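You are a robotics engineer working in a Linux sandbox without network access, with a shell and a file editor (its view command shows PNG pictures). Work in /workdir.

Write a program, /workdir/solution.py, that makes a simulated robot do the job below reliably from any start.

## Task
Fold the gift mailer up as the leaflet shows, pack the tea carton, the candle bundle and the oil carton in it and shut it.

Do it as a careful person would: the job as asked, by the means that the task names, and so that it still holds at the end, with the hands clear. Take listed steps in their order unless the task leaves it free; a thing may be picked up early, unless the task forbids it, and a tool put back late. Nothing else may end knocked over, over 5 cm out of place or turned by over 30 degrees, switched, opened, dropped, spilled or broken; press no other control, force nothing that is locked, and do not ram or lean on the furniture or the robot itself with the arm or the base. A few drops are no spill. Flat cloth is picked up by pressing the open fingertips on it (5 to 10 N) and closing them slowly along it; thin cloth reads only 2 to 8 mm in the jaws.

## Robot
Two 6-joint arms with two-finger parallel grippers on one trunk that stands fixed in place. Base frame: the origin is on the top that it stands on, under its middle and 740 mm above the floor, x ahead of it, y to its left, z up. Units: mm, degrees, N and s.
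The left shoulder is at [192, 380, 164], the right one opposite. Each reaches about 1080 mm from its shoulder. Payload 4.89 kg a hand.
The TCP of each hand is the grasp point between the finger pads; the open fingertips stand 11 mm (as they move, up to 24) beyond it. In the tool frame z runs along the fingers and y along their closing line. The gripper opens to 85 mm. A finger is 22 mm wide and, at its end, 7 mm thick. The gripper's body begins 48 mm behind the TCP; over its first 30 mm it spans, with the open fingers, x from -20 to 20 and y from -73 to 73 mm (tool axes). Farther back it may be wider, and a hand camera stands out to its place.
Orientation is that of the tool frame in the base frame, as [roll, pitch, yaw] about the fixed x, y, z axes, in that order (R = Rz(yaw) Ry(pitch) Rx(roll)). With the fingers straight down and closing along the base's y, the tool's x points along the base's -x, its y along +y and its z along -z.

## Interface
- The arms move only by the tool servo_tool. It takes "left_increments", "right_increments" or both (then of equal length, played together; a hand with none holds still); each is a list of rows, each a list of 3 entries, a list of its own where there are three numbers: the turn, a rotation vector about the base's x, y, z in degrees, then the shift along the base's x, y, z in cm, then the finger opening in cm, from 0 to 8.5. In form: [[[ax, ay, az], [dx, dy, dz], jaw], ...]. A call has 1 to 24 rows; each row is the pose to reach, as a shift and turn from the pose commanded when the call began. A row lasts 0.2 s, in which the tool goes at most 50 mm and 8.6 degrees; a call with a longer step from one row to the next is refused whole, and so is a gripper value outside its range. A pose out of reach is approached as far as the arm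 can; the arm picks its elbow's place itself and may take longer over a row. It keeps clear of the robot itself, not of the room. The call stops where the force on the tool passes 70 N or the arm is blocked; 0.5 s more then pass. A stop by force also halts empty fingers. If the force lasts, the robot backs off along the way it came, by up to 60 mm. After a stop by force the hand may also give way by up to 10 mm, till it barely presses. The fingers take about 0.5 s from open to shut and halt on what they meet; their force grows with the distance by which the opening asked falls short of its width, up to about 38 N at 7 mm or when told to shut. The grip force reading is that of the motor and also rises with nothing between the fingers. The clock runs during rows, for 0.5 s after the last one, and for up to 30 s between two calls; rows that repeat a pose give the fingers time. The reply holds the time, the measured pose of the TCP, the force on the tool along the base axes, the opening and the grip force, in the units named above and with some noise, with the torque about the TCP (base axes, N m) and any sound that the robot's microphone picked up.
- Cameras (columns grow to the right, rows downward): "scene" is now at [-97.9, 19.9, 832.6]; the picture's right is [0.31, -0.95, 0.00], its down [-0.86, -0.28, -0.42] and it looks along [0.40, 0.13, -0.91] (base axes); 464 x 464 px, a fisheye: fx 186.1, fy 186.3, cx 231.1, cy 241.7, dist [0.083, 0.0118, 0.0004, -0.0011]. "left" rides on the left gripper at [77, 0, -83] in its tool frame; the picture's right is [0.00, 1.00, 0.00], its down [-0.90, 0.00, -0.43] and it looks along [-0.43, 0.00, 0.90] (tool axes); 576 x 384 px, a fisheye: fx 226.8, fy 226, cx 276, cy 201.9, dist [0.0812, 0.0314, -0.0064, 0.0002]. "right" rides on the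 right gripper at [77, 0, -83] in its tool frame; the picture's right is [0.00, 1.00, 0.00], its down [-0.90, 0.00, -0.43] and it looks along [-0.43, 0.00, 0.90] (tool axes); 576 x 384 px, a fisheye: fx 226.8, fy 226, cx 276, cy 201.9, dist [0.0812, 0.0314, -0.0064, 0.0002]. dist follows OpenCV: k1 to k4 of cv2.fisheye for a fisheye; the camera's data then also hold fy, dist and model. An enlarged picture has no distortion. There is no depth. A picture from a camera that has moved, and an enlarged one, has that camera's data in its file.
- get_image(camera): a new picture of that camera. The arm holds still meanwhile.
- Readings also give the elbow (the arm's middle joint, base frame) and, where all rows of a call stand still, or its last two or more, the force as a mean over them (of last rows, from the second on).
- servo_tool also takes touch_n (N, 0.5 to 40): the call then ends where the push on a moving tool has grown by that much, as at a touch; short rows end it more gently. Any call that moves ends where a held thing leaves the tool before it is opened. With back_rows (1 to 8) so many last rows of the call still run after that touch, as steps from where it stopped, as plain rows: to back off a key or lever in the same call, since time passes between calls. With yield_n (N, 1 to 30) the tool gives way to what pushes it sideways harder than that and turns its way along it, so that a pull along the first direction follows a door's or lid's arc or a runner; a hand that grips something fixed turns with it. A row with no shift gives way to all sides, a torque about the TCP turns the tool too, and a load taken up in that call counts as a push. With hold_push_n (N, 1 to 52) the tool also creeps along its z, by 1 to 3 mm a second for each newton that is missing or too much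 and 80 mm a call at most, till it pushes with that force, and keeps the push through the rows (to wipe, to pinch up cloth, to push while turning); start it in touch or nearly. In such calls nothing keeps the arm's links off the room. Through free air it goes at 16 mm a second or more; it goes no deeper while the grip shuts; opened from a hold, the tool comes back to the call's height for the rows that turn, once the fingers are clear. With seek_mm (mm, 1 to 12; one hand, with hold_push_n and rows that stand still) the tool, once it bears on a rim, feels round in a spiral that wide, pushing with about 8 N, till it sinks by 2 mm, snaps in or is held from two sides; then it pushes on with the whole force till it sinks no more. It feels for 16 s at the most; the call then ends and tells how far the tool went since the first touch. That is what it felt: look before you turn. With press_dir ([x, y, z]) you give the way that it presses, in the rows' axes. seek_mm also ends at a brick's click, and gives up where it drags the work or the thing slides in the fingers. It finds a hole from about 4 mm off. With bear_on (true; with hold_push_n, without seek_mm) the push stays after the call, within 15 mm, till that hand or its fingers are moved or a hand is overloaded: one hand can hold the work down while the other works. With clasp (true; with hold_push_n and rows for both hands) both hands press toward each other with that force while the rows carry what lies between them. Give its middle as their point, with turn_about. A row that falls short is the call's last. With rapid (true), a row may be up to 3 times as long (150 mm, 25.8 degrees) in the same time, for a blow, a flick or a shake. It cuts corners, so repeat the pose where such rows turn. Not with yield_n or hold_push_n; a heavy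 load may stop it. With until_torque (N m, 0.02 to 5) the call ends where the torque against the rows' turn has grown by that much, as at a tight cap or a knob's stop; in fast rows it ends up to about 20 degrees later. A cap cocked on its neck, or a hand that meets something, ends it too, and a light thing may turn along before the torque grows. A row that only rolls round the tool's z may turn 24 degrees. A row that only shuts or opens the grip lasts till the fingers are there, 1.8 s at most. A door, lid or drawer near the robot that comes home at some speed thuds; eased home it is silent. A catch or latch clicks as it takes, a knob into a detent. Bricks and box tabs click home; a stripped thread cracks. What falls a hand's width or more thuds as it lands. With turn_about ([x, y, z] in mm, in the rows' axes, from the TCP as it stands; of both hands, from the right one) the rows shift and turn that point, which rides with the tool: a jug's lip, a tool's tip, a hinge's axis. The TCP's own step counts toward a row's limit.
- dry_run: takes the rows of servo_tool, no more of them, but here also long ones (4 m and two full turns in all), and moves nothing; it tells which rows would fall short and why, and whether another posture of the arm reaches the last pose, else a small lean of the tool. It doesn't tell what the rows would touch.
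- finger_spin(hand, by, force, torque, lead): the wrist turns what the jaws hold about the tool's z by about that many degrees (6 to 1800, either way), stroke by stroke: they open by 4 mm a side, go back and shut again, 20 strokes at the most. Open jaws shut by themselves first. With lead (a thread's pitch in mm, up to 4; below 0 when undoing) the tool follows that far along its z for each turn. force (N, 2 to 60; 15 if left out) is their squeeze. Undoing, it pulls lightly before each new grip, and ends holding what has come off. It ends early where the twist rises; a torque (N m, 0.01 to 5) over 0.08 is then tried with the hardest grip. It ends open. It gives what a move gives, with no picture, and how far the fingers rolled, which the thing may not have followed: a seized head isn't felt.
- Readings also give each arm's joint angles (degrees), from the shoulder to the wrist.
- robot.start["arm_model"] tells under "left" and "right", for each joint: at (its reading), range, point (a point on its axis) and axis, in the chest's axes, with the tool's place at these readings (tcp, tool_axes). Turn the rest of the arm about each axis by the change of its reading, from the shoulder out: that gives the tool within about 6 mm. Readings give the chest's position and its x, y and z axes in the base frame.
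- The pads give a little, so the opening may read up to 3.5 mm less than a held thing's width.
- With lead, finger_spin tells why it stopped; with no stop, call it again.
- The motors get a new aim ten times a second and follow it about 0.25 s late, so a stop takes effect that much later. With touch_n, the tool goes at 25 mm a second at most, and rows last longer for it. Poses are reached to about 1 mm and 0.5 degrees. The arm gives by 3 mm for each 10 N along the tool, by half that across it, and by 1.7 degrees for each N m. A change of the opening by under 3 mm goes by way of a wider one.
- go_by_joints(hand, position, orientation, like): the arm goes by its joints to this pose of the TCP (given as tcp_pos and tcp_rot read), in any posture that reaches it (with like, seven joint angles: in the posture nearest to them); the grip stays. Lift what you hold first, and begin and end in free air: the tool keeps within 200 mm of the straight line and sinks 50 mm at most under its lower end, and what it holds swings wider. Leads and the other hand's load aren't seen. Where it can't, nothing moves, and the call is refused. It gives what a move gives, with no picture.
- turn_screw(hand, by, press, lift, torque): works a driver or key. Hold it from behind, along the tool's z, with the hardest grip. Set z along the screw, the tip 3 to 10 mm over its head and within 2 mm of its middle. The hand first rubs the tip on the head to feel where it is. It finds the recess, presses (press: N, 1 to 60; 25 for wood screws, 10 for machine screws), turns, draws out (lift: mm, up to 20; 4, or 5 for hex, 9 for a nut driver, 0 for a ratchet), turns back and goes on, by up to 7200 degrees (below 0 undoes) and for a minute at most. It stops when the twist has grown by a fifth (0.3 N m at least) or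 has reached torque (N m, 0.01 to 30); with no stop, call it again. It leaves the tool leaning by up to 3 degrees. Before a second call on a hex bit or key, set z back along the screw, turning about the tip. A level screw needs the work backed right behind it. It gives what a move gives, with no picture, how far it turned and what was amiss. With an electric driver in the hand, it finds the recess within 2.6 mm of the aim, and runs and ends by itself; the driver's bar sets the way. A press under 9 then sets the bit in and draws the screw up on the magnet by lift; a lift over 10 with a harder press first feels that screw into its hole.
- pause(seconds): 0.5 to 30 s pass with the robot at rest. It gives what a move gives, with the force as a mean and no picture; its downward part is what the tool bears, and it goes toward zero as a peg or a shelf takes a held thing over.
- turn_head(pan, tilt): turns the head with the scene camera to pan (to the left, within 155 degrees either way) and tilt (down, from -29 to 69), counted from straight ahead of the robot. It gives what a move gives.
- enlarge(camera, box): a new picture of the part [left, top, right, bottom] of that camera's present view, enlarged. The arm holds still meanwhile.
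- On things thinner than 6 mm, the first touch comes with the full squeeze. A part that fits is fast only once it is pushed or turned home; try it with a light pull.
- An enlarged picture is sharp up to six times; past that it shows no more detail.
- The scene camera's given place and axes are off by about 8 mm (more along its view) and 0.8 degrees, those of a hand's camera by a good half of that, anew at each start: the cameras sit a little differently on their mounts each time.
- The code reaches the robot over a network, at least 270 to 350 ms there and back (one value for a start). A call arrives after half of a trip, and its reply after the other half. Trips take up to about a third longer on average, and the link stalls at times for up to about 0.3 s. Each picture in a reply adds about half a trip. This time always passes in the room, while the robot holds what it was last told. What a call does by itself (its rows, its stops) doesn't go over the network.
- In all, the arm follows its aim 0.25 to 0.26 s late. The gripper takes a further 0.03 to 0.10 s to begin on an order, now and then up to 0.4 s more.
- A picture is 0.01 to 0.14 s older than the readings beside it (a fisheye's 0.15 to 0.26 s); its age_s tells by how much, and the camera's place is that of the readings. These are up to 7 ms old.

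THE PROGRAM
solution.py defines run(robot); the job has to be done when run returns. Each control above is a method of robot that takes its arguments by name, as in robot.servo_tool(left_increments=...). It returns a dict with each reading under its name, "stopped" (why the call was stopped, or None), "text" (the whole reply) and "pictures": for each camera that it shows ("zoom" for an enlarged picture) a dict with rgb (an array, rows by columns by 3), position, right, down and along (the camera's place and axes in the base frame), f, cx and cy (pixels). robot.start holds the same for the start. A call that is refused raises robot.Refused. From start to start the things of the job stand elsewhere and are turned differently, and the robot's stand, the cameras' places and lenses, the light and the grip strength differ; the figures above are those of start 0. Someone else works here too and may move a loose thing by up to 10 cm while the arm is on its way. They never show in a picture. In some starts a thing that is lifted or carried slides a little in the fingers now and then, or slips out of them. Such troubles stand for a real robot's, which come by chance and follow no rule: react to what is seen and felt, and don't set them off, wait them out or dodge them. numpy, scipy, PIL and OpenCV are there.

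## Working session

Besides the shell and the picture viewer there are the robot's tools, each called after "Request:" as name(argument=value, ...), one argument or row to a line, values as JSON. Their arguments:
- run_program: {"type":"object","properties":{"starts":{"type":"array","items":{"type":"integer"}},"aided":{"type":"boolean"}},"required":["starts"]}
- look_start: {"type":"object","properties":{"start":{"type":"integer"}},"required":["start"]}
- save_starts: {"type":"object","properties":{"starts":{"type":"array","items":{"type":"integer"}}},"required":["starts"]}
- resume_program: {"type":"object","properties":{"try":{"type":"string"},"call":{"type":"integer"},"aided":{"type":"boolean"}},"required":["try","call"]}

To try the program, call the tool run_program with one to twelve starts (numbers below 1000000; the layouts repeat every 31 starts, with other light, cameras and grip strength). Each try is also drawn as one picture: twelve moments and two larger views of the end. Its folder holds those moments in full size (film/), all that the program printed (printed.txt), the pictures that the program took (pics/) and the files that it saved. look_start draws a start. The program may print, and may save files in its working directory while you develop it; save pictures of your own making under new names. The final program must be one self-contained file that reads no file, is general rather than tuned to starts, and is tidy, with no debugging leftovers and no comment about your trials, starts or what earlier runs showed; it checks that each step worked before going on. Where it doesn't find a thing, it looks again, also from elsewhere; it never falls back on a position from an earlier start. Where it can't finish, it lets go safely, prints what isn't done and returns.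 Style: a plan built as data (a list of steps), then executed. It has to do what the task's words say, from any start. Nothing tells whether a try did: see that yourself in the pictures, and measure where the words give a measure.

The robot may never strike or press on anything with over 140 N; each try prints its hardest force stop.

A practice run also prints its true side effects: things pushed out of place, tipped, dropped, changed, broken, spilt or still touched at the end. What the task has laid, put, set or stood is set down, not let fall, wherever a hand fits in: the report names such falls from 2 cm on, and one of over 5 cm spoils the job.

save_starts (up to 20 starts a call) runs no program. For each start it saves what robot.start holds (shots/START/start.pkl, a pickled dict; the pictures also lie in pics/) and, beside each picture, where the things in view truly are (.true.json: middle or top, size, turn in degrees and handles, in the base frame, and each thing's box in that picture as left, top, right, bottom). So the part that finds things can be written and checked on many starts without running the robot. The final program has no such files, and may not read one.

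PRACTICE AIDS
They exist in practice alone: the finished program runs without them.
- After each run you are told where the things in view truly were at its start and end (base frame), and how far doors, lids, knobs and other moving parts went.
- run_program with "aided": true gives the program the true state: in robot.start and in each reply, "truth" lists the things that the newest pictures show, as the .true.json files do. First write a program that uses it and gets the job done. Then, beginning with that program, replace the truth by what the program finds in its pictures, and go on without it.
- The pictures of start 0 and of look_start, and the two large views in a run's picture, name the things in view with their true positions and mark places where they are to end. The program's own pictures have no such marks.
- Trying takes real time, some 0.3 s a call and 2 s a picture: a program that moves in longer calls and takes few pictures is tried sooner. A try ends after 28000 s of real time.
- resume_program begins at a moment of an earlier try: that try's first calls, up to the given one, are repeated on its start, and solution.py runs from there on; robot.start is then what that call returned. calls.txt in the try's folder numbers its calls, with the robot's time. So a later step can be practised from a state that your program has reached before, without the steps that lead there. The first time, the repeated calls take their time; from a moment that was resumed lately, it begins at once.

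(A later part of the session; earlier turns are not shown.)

```bash
cd /workdir; cat src/e_slide.py src/f_fold.py
```

```text
# ---------------------------------------------------------------- moving the mailer about
# The planner takes poses as rows (x, y, yaw) and points as complex numbers.

HALF_OUTLINE = [152 - 127j, 242 - 56j, 242 + 56j, 147 + 200j, 82 + 311j]
CORNERS = np.array(HALF_OUTLINE + [-p.conjugate() for p in HALF_OUTLINE] + [-128j, 311j])
# Points of the flat blank's edge, each with the heading along which a finger can push there.
PUSH_POINTS = [(30 - 128j, 90), (70 - 128j, 90), (110 - 127j, 90), (205 - 56j, 90), (205 + 56j, 270),
               (152 - 92j, 180), (238 + 0j, 180), (152 + 92j, 180), (137 + 171j, 147), (146 + 200j, 180),
               (82 + 288j, 180), (117 + 232j, 251), (20 + 311j, 270), (60 + 311j, 270)]
PUSH_POINTS += [(-p.conjugate(), 180 - way) for p, way in PUSH_POINTS]
BLANK_MIDDLE, BLANK_SPREAD = 61j, 155

# Where the back wall is raised, the way from there to where the rest is done, and how far out the mailer may rest.
Site = namedtuple('Site', 'back route main far')


def table_reaches(job, x):
    """Feel with a fingertip, away from the blank, whether the table goes on that far."""
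    hand = job.hands[RIGHT if job.box.c[1] > 0 else LEFT]
    spot, R = vec(x, 230 * hand.side, 0), aim(-90 * hand.side)
    hand.travel(Key(spot + Z * 100, R))
    hand.go(Key(spot + Z * 16, R))
    touched = hand.go(Key(spot - Z * 8, R, 0, 3), touch_n=3)
    hand.lift_off()
    job.park(hand)
    return touched


def choose_site(job):
    """Work in front of the trunk: close to it if the table ends soon or the leaflet stands there."""
    ahead = np.arange(300, 600, 5.)
    free = min(ahead[job.clutter.clearance(ahead[:, None] + 1j * np.arange(-150, 151, 25)) <= 0], default=600)
    if free < 540:
        route = [Frame(365, 292, -40), Frame(330, 230, -70), Frame(262, 150, -90)]
        return Site(Frame(388, 318, -20), route, Frame(np.clip(free - 165, 257, 300), 0, -90), 400)
    if table_reaches(job, 395):
        return Site(Frame(290, -15, 0), [], Frame(315, 0, -90), 365)
    return Site(Frame(280, -15, 0), [], Frame(272, 0, -90), 315)


def world(poses, points):
    return (poses[..., :1] + 1j * poses[..., 1:2]) + np.exp(1j * np.radians(poses[..., 2:])) * np.asarray(points)


def arm_room(side, wrists, near, far=760):
    """The mm to spare with the wrist of the arm on that side over these points."""
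    base = 60 + 420j * side
    reach = abs(wrists - base)
    nearest_mast = base + (wrists - base) * np.clip((-base * np.conj(wrists - base)).real / reach ** 2, 0, 1)
    return np.minimum.reduce([reach - near, far - reach, abs(wrists - 150 + 400j * side) - 200, abs(wrists) - 155,
                              abs(nearest_mast) - 75, wrists.real + 70, 425 - wrists.real]).min(-1)


def front_room(poses, clutter, far):
    """The mm to spare for raising the front wall with the blank in these poses."""
    def at(*points):
        return world(poses, points)

    wall, left_base = at(*[u + v for u in (-152, -76, 0, 76, 152) for v in (-128j, -61j, 0)]), 60 + 420j
    x, y, yaw = np.moveaxis(poses, -1, 0)
    return np.minimum.reduce([
        arm_room(-1, at(-30 - 140j, -30 - 61j), 300, 770), abs(at(150 + 50j, 70 - 61j) - left_base).min(-1) - 265,
        far + 20 - at(-30 - 145j, 45 + 25j).real.max(-1), abs(at(-107 - 135j, -107 - 61j)).min(-1) - 110,
        abs(wall).min(-1) - 75, abs(wall - left_base).min(-1) - 105, clutter.clearance(at(-150j)) - 50,
        x - 130, y + 40, (45 - abs(wrap(yaw - 10))) * 3])


def pushed(poses, point, way, lengths):
    """The poses after that point of the edge has been pushed by these lengths."""
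    along = np.exp(1j * np.radians(way))
    bend = (np.conj(point - BLANK_MIDDLE) * along).imag / BLANK_SPREAD ** 2
    pole = BLANK_MIDDLE + 1j * along / bend
    angles = np.sign(bend) * lengths / abs(point - pole)
    middles = world(poses, pole * (1 - np.exp(1j * angles)))
    return np.stack([middles.real, middles.imag, poses[..., 2:] + np.degrees(angles)], -1)


def plan_push(box, clutter, far):
    """The first of the few pushes that best bring the front wall within reach: hand, point, heading, length."""
    poses, firsts, costs = box.row[None], None, np.zeros(1)
    lengths = np.arange(0, 321, 32.)
    least = min(10, clutter.clearance(world(box.row, CORNERS)) - 5)
    limit = max(far - 20, world(box.row, BLANK_MIDDLE)[0].real + 5)
    best_cost, best = np.inf, None
    for depth in range(5):
        grown = []
        for number, (point, way) in enumerate(PUSH_POINTS):
            after = pushed(poses, point, way, lengths)
            along = np.exp(1j * np.radians(after[..., 2:] + way))
            finger = world(after, [point]) - 10 * along
            free = np.minimum.reduce([
                (clutter.clearance(world(after, CORNERS)) - least) * 2, clutter.clearance(finger) - 50,
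                after[..., 0] + 20, (limit - world(after, [BLANK_MIDDLE])[..., 0].real) * 4])
            rooms = np.minimum.accumulate([np.minimum(free, arm_room(
                side, finger, np.where((along * np.conj(finger - 60 - 420j * side)).real > 0, 150, 275)))
                for side in (1, -1)], 2)
            i, j = np.nonzero((rooms.max(0) > 0) & (lengths > 0))
            tightness = np.maximum(0, 30 - rooms.max(0)[i, j]) * (1.5 if depth else 0.7)
            first = firsts[i] if depth else np.c_[rooms.argmax(0)[i, j], np.full(len(j), number), j]
            grown.append((after[i, j], first, costs[i] + 40 + lengths[j] / 20 + tightness))
        poses, firsts, costs = (np.concatenate(part) for part in zip(*grown))
        if not len(poses):
            break
        short = np.maximum(0, 30 - front_room(poses, clutter, far))
        totals = costs + 1.5 * short + 10 * np.maximum(0, short - 25)
        if totals.min() < best_cost:
            best_cost, best = totals.min(), firsts[totals.argmin()]
        if best_cost < costs.min() + 40:
            break
        order = np.argsort(costs + 0.3 * np.hypot(poses[:, 0] - 250, poses[:, 1] - 220) + 0.5 * short)
        keep = order[np.sort(np.unique(np.round(poses[order] / (25, 25, 12)), axis=0, return_index=True)[1])][:1200]
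        poses, firsts, costs = poses[keep], firsts[keep], costs[keep]
    if best is None:
        raise Trouble('no hand can push the blank')
    return (LEFT, RIGHT)[best[0]], *PUSH_POINTS[best[1]], lengths[best[2]]


def push(job, name, point, way, length):
    """Push the flat blank at its edge with the shut fingertips."""
    hand, box, edge, along = job.hands[name], job.box, vec(point.real, point.imag, 0), toward(way)
    frames = [Frame(*row) for row in pushed(box.row, point, way, np.linspace(0, length, int(length / 20) + 1))]

    def comfort(camera):
        ease = min(hand.ease(frame.key(edge, aim(camera))) for frame in frames)
        from_mast = min(norm(frame(edge + toward(camera) * 80)) for frame in frames)
        return 4 * min(45, ease) + min(180, from_mast)

    camera = max(way, way + 180, key=comfort)

    def key(frame, back, z, step=45):
        out = frame(edge) - hand.base
        R = aim(camera, 32 * ramp(norm(out), 280, 152), heading(out) - frame.yaw)
        return frame.key(vec(*behind(edge - along * back, along, R)[:2], z + droop(R)), R, 0, step)

    job.park(hand.other)
    hand.travel(key(box, 16, 110), 130)
    hand.go(key(box, 16, 22))
    hand.lower(key(box, 16, 6, 12))
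    for back in (14, 8, 3):
        hand.go(key(box, back, 1, 3))
    for part in np.array_split(np.array(frames), int(length / 45) + 1):
        if norm(hand.force[:2]) > 6 or hand.tip[2] - droop(hand.R) > 2.6 and hand.force[2] > 2:
            break
        try:
            hand.go(*[key(frame, 0, 1, 7) for frame in part])
        except Trouble:
            break
        job.box = part[-1]
    here = hand.here
    hand.go(here._replace(tip=here.tip - job.box.R @ along * 4 + Z * 8, step=6), here._replace(tip=here.tip + Z * 110))
    job.park(hand)


def bring_within_reach(job):
    for _ in range(14):
        if front_room(job.box.row, job.clutter, job.site.far) > 0:
            return
        push(job, *plan_push(job.box, job.clutter, job.site.far))
        job.look()
    raise Trouble('the blank does not come within reach')


def carry(job, name, u, frames):
    """Pinch the raised front wall and slide the mailer along these frames."""
    hand = job.hands[name]
    job.release()
    job.park(hand.other)

    def key(frame, z, gap, step=45):
        return frame.key((u, -62, z), aim(180), gap, step)

    box = job.hover(hand, ((u, -66, 130), aim(180), 50))
    hand.go(key(box, 90, 50))
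    hand.lower(key(box, 36, 50, 25))
    hand.go(key(box, 36, 12), *[key(box, 36, 0)] * 3)
    keys = []
    for goal in frames:
        count = int(abs(wrap(goal.yaw - box.yaw)) / 15) + 1
        keys += [key(box.between(goal, (i + 1) / count), 36, 0, 22) for i in range(count)]
        box = goal
    job.box = box
    hand.go(*keys, degrees=5, holding=True)
    hand.go(key(box, 36, 12), key(box, 36, 45), key(box, 40, 45), key(box, 160, 45))
    job.park(hand)
    job.look()


def to_back_site(job):
    goal, (x, y, yaw) = job.site.back, job.box.row
    if not job.box.near(goal, 20, 6):
        y = max(y, 260) if job.site.route else min(y, 150)
        halfway = Frame(max(x, 200) if job.site.route else goal.c[0], y, wrap(yaw) / 2)
        carry(job, LEFT, 70, [halfway, goal] if norm(job.box.c - goal.c) > 110 else [goal])
    if not job.box.near(goal, 20, 6):
        raise Trouble('the mailer did not follow the hand')


def to_main_site(job):
    goal = job.site.main
    if job.site.route and not job.box.near(goal, 150, 45):
        carry(job, LEFT, 70, job.site.route + [goal])
    if not job.box.near(goal, 15, 6):
        carry(job, RIGHT, 0, [goal])
    if not job.box.near(goal, 15, 6):
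        raise Trouble('the mailer did not follow the hand')

# ---------------------------------------------------------------- folding the walls

# A hand that holds the mailer down: the spot on its floor, the tool's pose, and a pose to lean into low down.
Hold = namedtuple('Hold', 'hand spot R tucked', defaults=(None,))
DWELL = 5


def hold_down(job, hold):
    if job.holder and job.holder[1] is hold:
        return
    job.release()
    hand = job.hands[hold.hand]

    def key(spot, R, z, step=45):
        return Key(vec(*spot, CARD + droop(R) + z), R, 0, step)

    box = job.hover(hand, key(hold.spot, hold.R, 140), 220)
    hand.go(box.key(*key(hold.spot, hold.R, 85)))
    hand.lower(box.key(*key(hold.spot, hold.R, 6, 20)))
    last = box.key(*key(*(hold.tucked or (hold.spot, hold.R)), 4))
    hand.go(last)
    job.holder = hand, hold
    hand.press(40, 4, bear_on=True)
    if abs(hand.tip[2] + 4 - last.tip[2]) > 4.5 or hand.force[2] < 25:
        raise Trouble('the hand does not bear on the floor of the mailer')
    job.look()
    if not job.box.near(box, 10, 5):
        raise Trouble('the mailer has moved')


def leaning(box, out, camera, point, lean, skew=0, step=12):
    """The leading corner of the fingertips at this point, with the wrist leaning out along that heading."""
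    R = aim(camera + skew, lean, out + skew)
    return box.key(behind(point, Z * 0.5 - toward(out), R), R, 0, step)


def behind_wall(box, out, camera, hinge, angle, radius, lean, step=12):
    """The fingertips against the outer face of a wall that stands at this angle."""
    R, face = aim(camera, lean, out), toward(out) * -sin(angle) + Z * cos(angle)
    point = hinge + (toward(out) * cos(angle) + Z * sin(angle)) * radius - face * CARD / 2
    return box.key(behind(point, Z * 0.5 - toward(out) if angle <= 90 else face, R), R, 0, step)


def lift_edge(box, hand, edge, out, camera, radius, top, force=9):
    """Push on the edge of a flat flap and lift it by friction, so that it stays up far enough to get under it."""
    R, outward = aim(camera), box.R @ toward(out)
    start = vec(*edge, 0) + toward(out) * 15
    hand.go(box.key(start + Z * 110, R), box.key(start + Z * 22, R))
    hand.lower(box.key(start + Z * 6, R, 0, 12))
    hand.go(box.key(start + Z * 2, R, 0, 4))
    hand.press(3, 6)
    distance = (hand.tip - box(start)) @ outward + 8 + force / 2.6
    for _ in range(6):
        hand.press(3, max(2, int(distance / 2)), -outward * distance)
        missing = force - hand.force @ outward
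        if missing < 2.5:
            break
        distance = min(4, missing / 2.2)
    else:
        raise Trouble('the fingers do not meet the edge of the flap')
    here = hand.here
    hand.go(*[here._replace(tip=here.tip + (Z * sin(angle) - outward * (1 - cos(angle))) * radius)
              for angle in np.linspace(0, top, int(top / 2.4) + 1)[1:]],
            hold_push_n=force, press_dir=(-outward * cos(top / 2) - Z * sin(top / 2)).tolist())
    tip = hand.here.tip
    hand.go(Key(tip + outward * 20 + Z * 8, here.R, 0, 8), Key(vec(*(tip + outward * 55)[:2], 45), here.R))


def overfold(box, hand, key, inward, top):
    """Fold a wall far past upright and wait, so that it springs back to upright."""
    hand.go(*[key(angle) for angle in (100, 115, 130)], *[key(angle, 2.5) for angle in (140, 150, top + 3)])
    onward = box.R @ (inward * sin(top) + Z * cos(top))
    for _ in range(4):
        short = (key(top).tip - hand.tip) @ onward
        if short < 1 or norm(hand.force) > 35:
            break
        hand.shift(onward * min(5, short * 1.3), 4)
    hand.rig.pause(DWELL)
    hand.go(*[key(angle) for angle in (140, 120, 100, 90)])


def raise_front(job):
    hand, box, u = job.hands[RIGHT], job.box, -30

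    def under(v, z, step):
        return leaning(box, -90, 180, vec(u, -v, z), 40, 0, step)

    def key(angle, step=12):
        lean = np.interp(angle, [70, 90, 110, 130, 150], [40, 35, 25, 15, 10])
        return behind_wall(box, -90, 180, vec(u, -61.5, 1.5), angle, 54 - 6 * ramp(angle, 35, 110), lean, step)

    hand.travel(box.key((u, -170, 130), aim(180)))
    if job.angles['front'] < 15:
        lift_edge(box, hand, (u, -128), -90, 180, 67, 48)
    hand.go(under(142, 32, 30), under(135, 10, 12), under(123, 11, 6), under(117, 22, 6), key(35), key(70), key(90))
    overfold(box, hand, key, Y, 150)
    hand.shift(box.R @ vec(-10, -25, 110), 3)
    job.park(hand)


def under_lid(box, v, z, lean, skew, step=20):
    """The left fingertips behind the back wall; near the trunk the wrist has to lean outward too."""
    room = ramp(box.c[0], 380, 290)
    return leaning(box, 90, 180, vec(35 * room, v, z), lean, -skew * room, step)


def swing_lid(job):
    """Get under the tuck flap and swing the lid up with the back wall, which then stays half up."""
    hand, box = job.hands[LEFT], job.box
    under, u = partial(under_lid, box), 35 * ramp(box.c[0], 380, 290)

    def arc(angle, radius, step=25):
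        return under(61.5 + radius * cos(angle), 1.5 + radius * sin(angle), 42, 25 * ramp(angle, 100, 40), step)

    hand.travel(box.key((u, 326, 150), aim(180)))
    if job.angles['tuck'] < 12:
        lift_edge(box, hand, (u, 311), 90, 180, 62, 66)
    hand.go(under(325, 40, 40, 25), under(319, 11, 40, 25, 15), under(305, 12, 40, 25, 6), arc(7, 238, 8),
            arc(13, 231, 12), *[arc(angle, 228 + 0.08 * angle) for angle in range(20, 101, 10)],
            *[arc(angle, 237, 40) for angle in (90, 75, 60, 45)], arc(38, 280, 40), under(320, 170, 42, 25, 40))


def raise_back(job):
    """Fold the back wall over from below the lid."""
    hand, box = job.hands[LEFT], job.box
    under, hinge = partial(under_lid, box), vec(35 * ramp(box.c[0], 380, 290), 61.5, 1.5)
    hand.travel(under(320, 170, 42, 25, 45), 170)
    hand.go(under(280, 20, 50, 25, 40), under(170, 20, 50, 25, 40), under(135, 26, 50, 25, 15),
            under(110, 38, 50, 20, 15), under(85, 50, 50, 10, 15), under(63, 54, 50, 0, 15))
    overfold(box, hand, lambda angle, step=12: behind_wall(box, 90, 180, hinge, angle, 53, 48, step), -Y, 161)
    hand.go(under(120, 35, 50, 15), under(200, 35, 50, 25, 30), under(290, 120, 30, 25, 45),
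            box.key((hinge[0], 300, 300), aim(180)))
    job.park(hand)


def side_hand(job, side):
    """The hand at that side of the mailer, the sign of u there, and the heading outward."""
    return job.hands[side], SIDES[side], 90 - 90 * SIDES[side]


def step_aside(job, side):
    hand, sign, out = side_hand(job, side)
    key = job.box.key((230 * sign, 0, 190), aim(45 * sign - 90, 10, out))
    if norm(hand.here.tip - key.tip) > 10:
        hand.travel(key, 190)


def fold_ear(job, side, end):
    """Sweep the ear of the front (-1) or back (1) wall round into the box."""
    (hand, sign, out), box = side_hand(job, side), job.box

    def pose(angle):
        if end > 0:
            return aim(out, 28 + 17 * ramp(angle, 60, -40), out)
        camera = out + sign * (min(angle, 130) - 90)
        return aim(camera, 11 if 10 < angle < 80 else 15, camera)

    def key(angle, z, clear=0, radius=45, step=12):
        along, onward = vec(sign * cos(angle), -end * sin(angle), 0), vec(-sign * sin(angle), -end * cos(angle), 0)
        R = pose(angle)
        tip = behind(vec(94 * sign, 61.5 * end, 0) + along * radius - onward * (CARD / 2 + clear), onward, R)
        return box.key((*tip[:2], z + droop(R)), R, 0, step)

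    step_aside(job, side)
    if end > 0:
        hand.go(box.key((165 * sign, 30, 100), pose(90)), box.key((195 * sign, 70, 77), pose(0)),
                *[box.key((u * sign, 121, 16), pose(-42), 0, 25) for u in (168, 128)], key(-42, 7, 10, 50))
    else:
        hand.go(box.key((165 * sign, 0, 100), pose(90)), key(-35, 85, 14, 45, 45), key(-35, 7, 12, 45, 30))
    hand.go(*[key(*row) for row in ((-30, 7), (-15, 7), (0, 7), (15, 9), (30, 13), (50, 17), (70, 19))])
    hand.go(*[key(*row) for row in ((90, 19), (110, 18), (130, 17), (156, 16))])
    job.rig.pause(DWELL)
    hand.go(*[key(*row) for row in ((140, 12), (120, 8), (100, 6), (80, 6))],
            box.key((135 * sign, 15 * end, 45), pose(90)), box.key((160 * sign, 25 * (end > 0), 100), pose(90)))
    step_aside(job, side)


def square_walls(job, side):
    """Nudge the back wall upright by way of the lid's wing, then the front wall, so that the ears come down."""
    (hand, sign, out), box = side_hand(job, side), job.box
    beside = box.key((230 * sign, 0, 170), aim(out - 45 * sign, 15, out))

    def back(u, v, z, step=30):
        return box.key((u * sign, v, z), aim(out, 50, out), 0, step)

    def front(v, z, step=30):
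        return leaning(box, -90, out, vec(60 * sign, -v, z), 10, 0, step)

    hand.go(back(215, 110, 150, 45), back(185, 156, 72), back(128, 156, 72), back(128, 76, 113, 10))
    hand.go(back(128, 135, 85, 15), back(185, 135, 85), back(215, 110, 150), beside, front(90, 130, 45), front(90, 52))
    hand.go(front(62, 52, 6))
    hand.go(front(90, 52), front(90, 130), beside)


def under_side(job, side, u, z, lean, skew, step=20):
    _, sign, out = side_hand(job, side)
    return leaning(job.box, out, -90, vec(u * sign, 0, z), lean, skew * sign, step)


def swing_side(job, side):
    """Swing the side wall up from its far edge, so that it stays half up."""
    (hand, sign, out), under = side_hand(job, side), partial(under_side, job, side)

    def arc(angle, step=20):
        radius = np.interp(angle, [11, 18, 25, 45, 65], [126, 120, 116, 111, 108])
        return under(98.5 + radius * cos(angle), 1.5 + radius * sin(angle), 40, 36 * ramp(angle, 90, 40), step)

    step_aside(job, side)
    if job.angles[side + ' inner'] < 15:
        lift_edge(job.box, hand, (238.3 * sign, 0), out, -90, 68, 66)
    hand.go(under(252, 40, 40, 36), under(246, 11, 40, 36, 15), under(232, 12, 40, 36, 6), arc(11, 8), arc(18, 12),
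            *map(arc, range(25, 116, 10)), *[arc(angle, 40) for angle in (90, 75, 60)], under(215, 110, 40, 36, 30))
    step_aside(job, side)


def raise_side(job, side):
    """Push the half raised side wall upright from outside."""
    hand, under = job.hands[side], partial(under_side, job, side)
    step_aside(job, side)
    if job.angles[hand.other.name + ' outer'] < 80 or job.angles[side + ' top'] > 10:
        square_walls(job, side)
    hand.go(under(230, 60, 50, 36, 40), under(185, 18, 50, 36, 30), under(150, 22, 50, 36),
            under(125, 36, 48, 29, 15), under(110, 48, 42, 13, 15), under(99, 58, 35, 0, 15))


def roll_side(job, side):
    """One finger keeps the outer wall up while the other rolls the inner wall in; then press the tabs home."""
    (hand, sign, out), box = side_hand(job, side), job.box
    clicks = job.rig.clicks

    def ray(angle):
        return toward(out) * cos(angle) + Z * sin(angle)

    def key(angle, radius, lean, outside):
        touch = vec(97 * sign, 0, 69.5) + ray(min(165, angle - 15)) * 7 + ray(angle) * radius + ray(angle - 90) * 5.5
        gap = np.clip((outside - touch[0] * sign) / cos(lean) - 3.5, 0, 75)
        return box.key(touch + ray(-lean) * (gap / 2 + 3.5), aim(-90, lean, out), gap, 8)

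    def pinch(gap, u=95, step=45):
        return box.key((u * sign, 20, 26), aim(-90, 28, -90), gap, step)

    hand.go(leaning(box, out, -90, vec(98 * sign, 0, 80), 35, 0, 8), *[key(*row) for row in (
        (120, 12, 32, 110), (135, 12, 30, 112), (150, 13, 28, 112), (165, 15, 27, 110), (180, 17, 27, 106),
        (195, 20, 27, 103))])
    hand.go(*[key(*row) for row in ((210, 26, 24, 102), (225, 32, 16, 101), (240, 40, 8, 101), (255, 45, 3, 101))])
    hand.go(box.key((90 * sign, 0, 26), aim(-90), 25), pinch(25, 90))
    for force in (20, 28, 36, 0, 20, 32, 45):
        if not force or hand.gap > 20:
            hand.go(pinch(14, step=2), *[pinch(0)] * 3)
            hand.go(pinch(8), pinch(8))
        if force:
            hand.press(force, 6)
        if job.rig.clicks > clicks:
            job.locked.add(side)
        if job.rig.clicks >= clicks + 2:
            break
    here = hand.here
    hand.go(*[Key(here.tip + Z * 4, here.R, 30)] * 2, Key(here.tip + Z * 90, here.R, 30))
    step_aside(job, side)
```

```bash
cd /workdir; cat src/g_pack.py src/h_lid.py src/i_plan.py; cat mk.sh lg.sh; cat dev/rs.py
```

```text
# ---------------------------------------------------------------- packing

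# bridge: the widest gap in its colour, in cells; edges: where its outline lies, as a share of its height;
# grip: how far above its underside the fingertips take it. It is set down at place, tilted toward a heading
# so that the knuckles clear the walls.
Item = namedtuple('Item', 'name size colour bridge edges grip place tilt to')
TEA = Item('tea carton', vec(104, 52, 19), green, 12, 0.5, 9, Frame(-20, 28, 0), 19, -90)
CANDLES = Item('candle bundle', vec(110, 40, 21), yellow, 45, 0.3, 4.5, Frame(-20, -30, 0), 20, 90)
OIL = Item('oil carton', vec(78, 27, 24), purple, 12, 0.5, 10, Frame(63, 2, 90), 19, 180)
GOODS = TEA, CANDLES, OIL
# Places from which the left hand's camera overlooks the table beside the arm; the right hand mirrors them.
LOOKOUTS = [(270, 650), (380, 520), (70, 760), (330, 250)]
GROUND = 8


def overlook(job, items):
    """Look for these items with the hand cameras, first on the side where they or the mailer were seen."""
    found = {}
    side = job.last_seen.get(items[0].name, job.box).c[1]
    for hand in sorted(job.hands.values(), key=lambda hand: -hand.side * side):
        for x, y in LOOKOUTS:
            spot = vec(x, y * hand.side, 240)
            hand.travel(Key(spot, aim(-90 * hand.side if y > 400 else 180), 85), 240)
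            view = job.view(hand.name)
            for item in items:
                seen = find_item(view, item, spot, 380, GROUND)
                if seen and seen[1] < found.get(item.name, (None, 6))[1]:
                    found[item.name] = seen
            if len(found) == len(items):
                job.last_seen.update({name: seen[0] for name, seen in found.items()})
                return hand
        job.park(hand)
    raise Trouble('not seen: ' + ', '.join(item.name for item in items if item.name not in found))


def survey(job):
    """Find the mailer, the goods and what else stands about."""
    job.look()
    job.park(overlook(job, GOODS))
    job.look_round()
    job.clutter = Clutter(job.wide, np.array([job.last_seen[item.name](item.size * (a, b, 0) / 2)
                                              for item in GOODS for a in (-1, 1) for b in (-1, 1)]))
    job.site = choose_site(job)


def grasp_for(hand, place):
    """The item's frame, turned to suit the wrist, and the tool's pose in it: near the arm's base it leans away."""
    out = place.c - hand.base
    place = max(place, Frame(*place.c[:2], place.yaw + 180), key=lambda frame: hand.ease(frame.key((0, 0, 0), aim(0))))
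    along, across, _ = place.local(place.c + out) / norm(out)
    lean = ramp(norm(out), 285, 190) * (norm(out) < 268) * vec(
        28 * np.clip(2 * along, -1, 1), 14 * np.sign(across) * ramp(abs(across), 0.7, 0.85))
    return place, aim(0, norm(lean), heading(lean))


def clenched(key, width):
    """The same TCP with the fingers told to shut harder than on a thing of this width."""
    return key._replace(tip=key.tip + key.R[:, 2] * (tip_length(width - 10) - tip_length(width)), gap=width - 10)


def pick(job, item):
    """Take the item up; tell the hand and the tool's pose relative to the item."""
    place, width = job.last_seen[item.name], item.size[1]
    hand = job.hands[LEFT if place.c[1] > 0 else RIGHT]
    for _ in range(4):
        place, R = grasp_for(hand, place)
        hand.travel(place.key(Z * 15 - R[:, 2] * 110, R, width + 24), 150)
        job.rig.pause(0.5)
        seen = find_item(job.view(hand.name), item, place.c, 220, GROUND)
        if seen is None or seen[1] > 6:
            job.park(hand)
            overlook(job, [item])
            raise Trouble(f'the {item.name} has moved')
        before, place = place, grasp_for(hand, seen[0])[0]
        job.last_seen[item.name] = place
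        if seen[1] < 2.5 and place.near(before, 12, 8):
            break
    hand.go(place.key(Z * 45 - R[:, 2] * 5, R, width + 24))
    hand.go(place.key(Z * (droop(R, width + 24) - 3), R, width + 24, 3), touch_n=3)
    ground = hand.tip[2] - droop(R, width + 24)
    if ground > 12:
        raise Trouble(f'a finger came down on the {item.name}')
    hand.believe()
    wide, narrow, shut = (place.key(Z * (ground + max(item.grip, droop(R, gap) + 1)), R, gap)
                          for gap in width + vec(24, 6, 0))
    hand.go(wide, narrow, *[clenched(shut, width)] * 3)
    if not width - 5 < hand.opening < width + 4:
        raise Trouble(f'the {item.name} is not between the fingers')
    return hand, R


def put_in(job, item):
    hand, grasp = pick(job, item)
    if grasp[2, 2] > -0.999:
        put_aside(job, hand, item, grasp)
        hand, grasp = pick(job, item)
    width = item.size[1]

    def key(box, half_turn, back, step):
        tilt, low_side = turn(toward(item.to + 90) * item.tilt), toward(item.to) * width / 2
        R = tilt @ turn(Z * (item.place.yaw + half_turn)) @ grasp
        tip = item.place.c + Z * CARD + low_side + tilt @ (Z * item.grip - low_side)
        return clenched(box.key(tip - R[:, 2] * back, R, width, step), width)

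    half_turn = max(0, 180, key=lambda angle: hand.ease(key(job.box, angle, 0, 0)))
    try:
        hand.shift(Z * 25, 3, holding=True)
        beside = Key(job.box(-190 * hand.side, -20, 120), key(job.box, half_turn, 0, 0).R, width - 10, 40)
        hand.go(*hand.route(beside._replace(tip=beside.tip - Z * 55), 60, 280), beside, holding=True)
        job.look()
        if not job.box.near(job.site.main, 110, 30):
            raise Trouble('the mailer has moved')
        hand.go(key(job.box, half_turn, 110, 40), key(job.box, half_turn, 75, 25), holding=True)
        hand.believe()
        hand.go(key(job.box, half_turn, 14, 15), touch_n=8, holding=True)
        hand.go(key(job.box, half_turn, -4, 3), touch_n=3, holding=True)
    finally:
        if hand.opening > width - 6 and hand.tip[2] > 30:
            put_aside(job, hand, item, grasp)
    if hand.opening < width - 6 or hand.opening > width + 6:
        raise Trouble(f'the {item.name} did not go in')
    here = Key(hand.tip + Z * 1.5, hand.R, width + 6)
    hand.go(*[here] * 4)
    hand.go(here._replace(tip=here.tip - here.R[:, 2] * 30, step=10), here._replace(tip=here.tip - here.R[:, 2] * 130))
    if item is TEA:
        push_to_back_wall(job, hand, item, aim(half_turn))
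    step_aside(job, hand.name)


def push_to_back_wall(job, hand, item, R):
    """Make room for the fingers that bring the next thing."""
    def key(v, z, step=30):
        return job.box.key((item.place.c[0], v, z), R, 0, step)

    hand.go(key(-18, 110), key(-18, 45))
    hand.lower(key(-18, 12, 10), key(-12, 10, 6))
    hand.go(key(51.5 - item.size[1], 10, 4), touch_n=4)
    hand.go(key(-10, 14, 10), key(-10, 130))


def put_aside(job, hand, item, grasp):
    """Set what the hand holds down beside the mailer, where it can be taken with the hand upright."""
    width, spot = item.size[1], vec(300, 255 * hand.side, 0)
    place = Frame(*spot[:2], heading(spot - hand.base) + 180 * (grasp[0, 2] > -0.01))
    low = norm((hand.tip - job.box.c)[:2]) > 240
    hand.shift(Z * 25 if low else -hand.R[:, 2] * max(0, 130 - hand.tip[2]), 3, holding=True)
    hand.go(*hand.route(place.key(Z * 40, grasp, width - 10, 30), 55 if low else 120, 300), holding=True)
    hand.go(place.key(Z * 0, grasp, width - 10, 3), touch_n=3, holding=True)
    job.last_seen[item.name] = place
    hand.go(*[Key(hand.tip, hand.R, width + 20)] * 4)
    hand.lift_off()


def is_packed(job, item):
    """Whether the item lies on the mailer's floor, clear of where the wings and the tuck flap go."""
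    job.look()
    view = job.close_view([job.box(u, v, 20) for u in (-130, 130) for v in (-100, 100)], 4)
    seen = find_item(view, item, job.box.c, 130, CARD)
    if not seen:
        return False
    corners = job.box.local(seen[0](item.size * [(a, b, 0) for a in (-0.5, 0.5) for b in (-0.5, 0.5)]))
    return seen[1] < 8 and abs(corners[:, :2]).max(0)[0] < 86 and abs(corners[:, 1]).max() < 64

# ---------------------------------------------------------------- the lid
# Lid angles are slopes here: 0 lies flat behind the box, 90 stands upright, 180 is shut.

LID_HINGE, LID_LENGTH, WORKING_SLOPE = vec(0, 65, 69.4), 119.5, 58


def slope(angle):
    return vec(0, cos(angle), sin(angle))


def astride(hand, angle):
    """The tool with its wrist up that slope, closing across it, and its camera toward the hand's own side."""
    return aim(90 + 90 * hand.side, 90 - angle, 90)


def on_tuck(box, hand, lid, tuck, gap=0, back=0, step=25):
    """The fingers astride the free edge of the tuck flap."""
    R = turn(slope(lid + tuck + 90) * 15 * hand.side) @ astride(hand, lid + tuck)
    return box.key(LID_HINGE + slope(lid) * LID_LENGTH + slope(lid + tuck) * 28 - R[:, 2] * back, R, gap, step)


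def pinch_tuck(job, hand):
    lid, tuck = job.angles['back'] + job.angles['lid'], job.angles['tuck']
    hand.travel(job.box.key((-120 * hand.side, 150, 290), astride(hand, lid + tuck), 70), 290)
    box = job.hover(hand, on_tuck(Frame(0, 0, 0), hand, lid, tuck, 70, 82), 250)
    key = partial(on_tuck, box, hand, lid, tuck)
    hand.go(key(70), key(10), *[key(0)] * 3)
    hand.go(on_tuck(box, hand, WORKING_SLOPE, 0))


def fold_wing(job, side):
    """The other hand holds the lid by its tuck flap while this one folds the wing over."""
    hand, sign, out = side_hand(job, side)
    step_aside(job, side)
    pinch_tuck(job, hand.other)
    box, R, face = job.box, aim(20 * sign - 90, 40, out + 20 * sign), slope(WORKING_SLOPE + 90)

    def key(angle, radius=45, clear=0, step=14):
        along, onward = X * sign * cos(angle) + face * sin(angle), face * cos(angle) - X * sign * sin(angle)
        point = LID_HINGE + slope(WORKING_SLOPE) * 66 + X * sign * 87 + along * radius - onward * (CARD / 2 + clear)
        return box.key(behind(point, onward, R), R, 0, step)

    hand.go(box.key((220 * sign, 60, 170), R), key(0, 110, 25, 30), key(0, 42, 22), *map(key, range(0, 81, 20)))
    hand.go(key(100), key(120), key(135), key(152, step=5))
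    job.rig.pause(DWELL)
    hand.go(*map(key, (135, 115, 95, 75)), box.key((220 * sign, 30, 170), R))
    step_aside(job, side)
    hand.other.go(*[on_tuck(box, hand.other, WORKING_SLOPE, 0, 60, back) for back in (0, 82)],
                  box.key((-220 * sign, 120, 280), astride(hand.other, WORKING_SLOPE)))
    step_aside(job, hand.other.name)


def hold_wall(job, side):
    """Bear on the top of a side wall with both fingertips, well apart."""
    hand, sign, out = side_hand(job, side)
    R, gap = aim(out, 18, out), 55
    tip = vec(104 * sign, -22, 71)
    box = job.hover(hand, (tip + (40 * sign, 0, 70), R, gap), 190)
    hand.go(box.key(tip + Z * 25, R, gap))
    hand.lower(box.key(tip + Z * 6, R, gap, 10))
    job.holder = hand, None
    hand.press(30, 5, bear_on=True)
    if abs(hand.tip[2] - tip[2]) > 7 or hand.force[2] < 18:
        raise Trouble('the hand does not bear on the wall')


def fold_tuck(job):
    hand = job.hands[RIGHT]
    pinch_tuck(job, hand)
    key = partial(on_tuck, job.box, hand)
    hand.go(*[key(WORKING_SLOPE + (30 - WORKING_SLOPE) * share, 125 * share) for share in np.linspace(0, 1, 9)[1:]])
    job.rig.pause(DWELL)
    hand.go(*[key(30 + 45 * share, 125 - 55 * share) for share in np.linspace(0, 1, 7)[1:]])
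    hand.go(key(75, 70, 50), key(75, 70, 70), key(75, 70, 70, 57))


def shut_lid(job):
    """One finger tips the lid over, the other steers the tuck flap in behind the front wall."""
    hand, box = job.hands[RIGHT], job.box

    def on_lid(lid, wrist, gap=0, along=83.5, step=12):
        touch = LID_HINGE + slope(lid) * along - slope(lid + 90) * CARD / 2
        return box.key(touch + slope(wrist + 90) * gap / 2, astride(hand, wrist), gap, step)

    def on_both(lid, tuck):
        corner = LID_HINGE + slope(lid) * LID_LENGTH
        rear = corner - slope(lid) * 36 - slope(lid + 90) * CARD / 2
        front = corner + slope(lid + tuck) * 36 - slope(lid + tuck + 90) * CARD / 2
        return box.key((rear + front) / 2, astride(hand, lid + tuck / 2 - 90), norm(front - rear), 12)

    hand.go(box.key((30, 20, 290), astride(hand, 100)), box.key((0, 150, 260), astride(hand, 75)),
            on_lid(46, 60, 0, 140, 30), on_lid(48, 60, 0, 98, 30))
    hand.go(*[on_lid(lid, 58, 0, 95) for lid in (60, 75, 90, 105, 115)])
    hand.go(on_lid(122, 58, 0, 88), on_lid(128, 62), on_lid(134, 68, 68))
    hand.go(*[on_both(138, tuck) for tuck in (80, 95, 105, 114)])
    hand.go(*[on_both(lid, 112) for lid in (145, 150, 155, 160)])
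    hand.go(*[on_lid(lid, wrist, 65) for lid, wrist in ((160, 120), (160, 100), (162, 78), (170, 78), (177, 78))])
    hand.press(12, 6)
    hand.shift(Z * 60, 4)
    step_aside(job, RIGHT)
    job.release()

# ---------------------------------------------------------------- the plan

Step = namedtuple('Step', 'name acts check', defaults=(None,))
TRIES = 4

FRONT_HOLD = Hold(LEFT, (45, 25), aim(45, 27, 15))
BACK_HOLD = Hold(RIGHT, (-20, -28), aim(-90), ((-20, -37), aim(-90, 16, -90)))
LEFT_HOLD = Hold(LEFT, (-30, 0), aim(180, 18, 180))
RIGHT_HOLD = Hold(RIGHT, (30, 0), aim(0, 18, 0))
INNER_LEFT_HOLD = Hold(LEFT, (-45, 0), aim(180, 8, 180))


def act(function, *arguments):
    return lambda job: function(job, *arguments)


def shows(names, *rows):
    """A check: of these states of these hinges, the picture shows the last."""
    states = [dict(zip(names, np.atleast_1d(row))) for row in rows]
    return lambda job: job.look(states) is states[-1]


def ear_step(side, end, hold):
    name = f"{side} {'back' if end > 0 else 'front'} ear"
    return Step(f'fold the {name} in', [to_main_site, act(hold_down, hold), act(fold_ear, side, end)],
                shows([name], -42, -10, 20, 45, 82))


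def side_steps(side, hold):
    hinges, prepare = [side + ' outer', side + ' top', side + ' inner'], [to_main_site, act(hold_down, hold)]
    rolled = shows(hinges, (36, 0, 26), (51, 20, 45), (51, 42, 65), (50, 90, 34), (25, 54, 33), (90, 82, 97))
    return [Step(f'swing the {side} wall up', [*prepare, act(swing_side, side)],
                 shows(hinges, (0, 0, 0), (3, 0, 24), (36, 0, 26))),
            Step(f'roll the {side} wall in and lock its tabs', [*prepare, act(raise_side, side), act(roll_side, side)],
                 lambda job: rolled(job) and side in job.locked)]


def pack_step(item):
    return Step(f'pack the {item.name}', [Job.release, to_main_site, act(put_in, item)], act(is_packed, item))


def wing_step(side):
    return Step(f'fold the {side} wing in', [to_main_site, act(fold_wing, side)], shows([side + ' wing'], 0, 25, 50, 89))


PLAN = [
    Step('set the camera right', [calibrate]),
    Step('find the mailer and the goods', [survey]),
    Step('raise the front wall', [bring_within_reach, act(hold_down, FRONT_HOLD), raise_front, Job.release],
         shows(['front', 'left front ear', 'right front ear'], 0 * Z, (18, 0, 0), (40, 0, 0), (60, 0, 0), (83, -10, -10))),
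    Step('swing the lid up', [to_back_site, act(hold_down, BACK_HOLD), swing_lid],
         shows(['back', 'lid', 'tuck'], (0, 0, 0), (3, 0, 20), (8, 12, 17), (31, 18, 17))),
    Step('raise the back wall', [to_back_site, act(hold_down, BACK_HOLD), raise_back, Job.release],
         shows(['back', 'lid', 'tuck', 'left back ear', 'right back ear'],
               (31, 18, 17, 0, 0), (45, 3, 15, 0, 0), (65, -15, 8, -15, -15), (86, -30, 6, -42, -42))),
    ear_step(RIGHT, 1, LEFT_HOLD),
    ear_step(RIGHT, -1, LEFT_HOLD),
    ear_step(LEFT, 1, RIGHT_HOLD),
    ear_step(LEFT, -1, RIGHT_HOLD),
    *side_steps(LEFT, RIGHT_HOLD),
    *side_steps(RIGHT, INNER_LEFT_HOLD),
    *map(pack_step, GOODS),
    wing_step(RIGHT),
    wing_step(LEFT),
    Step('tuck the flap in and shut the lid', [to_main_site, act(hold_wall, LEFT), fold_tuck, shut_lid],
         shows(['lid', 'tuck'], (-30, 6), (-28, 70), (0, 70), (25, 70), (50, 70), (70, 80), (92, 88))),
]


def carry_out(job, step):
    """Do a step till its check passes; after a trouble the hands withdraw, and it begins with a fresh look."""
    troubled = False
    for _ in range(TRIES):
        try:
            if troubled and step.check and step.check(job):
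                return True
            for action in step.acts:
                action(job)
            if not step.check or step.check(job):
                return True
            troubled = False
            print(f'It did not work to {step.name}.')
        except Trouble as trouble:
            troubled = True
            print(f'Trouble while trying to {step.name}: {trouble}.')
            job.withdraw()
    return False


def run(robot):
    job = Job(robot)
    for number, step in enumerate(PLAN):
        if not carry_out(job, step):
            print('Not done: ' + '; '.join(left.name for left in PLAN[number:]) + '.')
            break
    else:
        print('The mailer is folded, packed and shut.')
    job.withdraw()
#!/bin/bash
# mk.sh            -> final program; mk.sh 'python' -> with development add-on and these settings
cd /workdir; cat src/*.py | python3 -c "
import sys,re; print(re.sub(r'\n+# -------','\n\n\n# -------',sys.stdin.read()),end='')" > solution.py
if [ $# -gt 0 ]; then cat dev/dbg.py >> solution.py; echo "$1" >> solution.py; fi
python3 -m py_compile solution.py
#!/bin/bash
# lg.sh NNN [all]: what went off the usual way
for d in runs/$1_*; do echo "== $d"; grep -v "heard click, click$" $d/log.txt | awk -v all=$2 'all{print;next} / ok /&&!/oil|shut|goods/{next} /STOP row . \(.*held thing left/{next} /push (left|right)/{p++;next} /look[0-9]* err/{split($0,a,/[][]/); n=split(a[4],e,","); if(e[1]^2<6&&e[2]^2<6&&e[3]^2<4)next} /find .* [0-4]\.[0-9]$/{next} {print} END{print p" pushes"}' | cut -c1-150 | sed 's/  */ /g; s/, /,/g'; done
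# rs.py 'settings' RUN:CALL:first[:last[:holder]] ...   builds a solution.py that can resume at these
import sys,json,glob,re,subprocess
res=[]
for a in sys.argv[2:]:
    run,call,first,last,holder=(a.split(':')+['',''])[:5]; d='/workdir/runs/'+run; call=int(call)
    t=[float(l.split()[1]) for l in open(d+'/calls.txt') if l.split()[0]==str(call)][0]
    S=[json.load(open(f)) for f in sorted(glob.glob(d+'/snap_*.json')) if int(f[-8:-5])<=call] or [json.load(open(sorted(glob.glob(d+'/snap_*.json'))[0]))]
    goods={x['name']:[*x['centre'][:2],x['yaw']] for s in S for x in s['truth'] if x['name'] in('tea carton','candle bundle','oil carton')}
    m=re.search(r'goods \[ *([\d.]+)',open(d+'/log.txt').read()); x=float(m.group(1)) if m else float(open('/tmp/sitex').read())
    site='Site(Frame(290,-15,0),[],Frame(315,0,-90),365)' if x==315 else 'Site(Frame(280,-15,0),[],Frame(272,0,-90),315)' if x==272 else f'Site(Frame(388,318,-20),[Frame(365,292,-40),Frame(330,230,-70),Frame(262,150,-90)],Frame({x},0,-90),400)'
    res.append(dict(t=t,first=first,last=last,holder=holder,fix=S[-1]['fix'],goods=goods,site=site))
subprocess.run(['/workdir/mk.sh',f'D.res={res!r}\n'+sys.argv[1]],check=True)
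```

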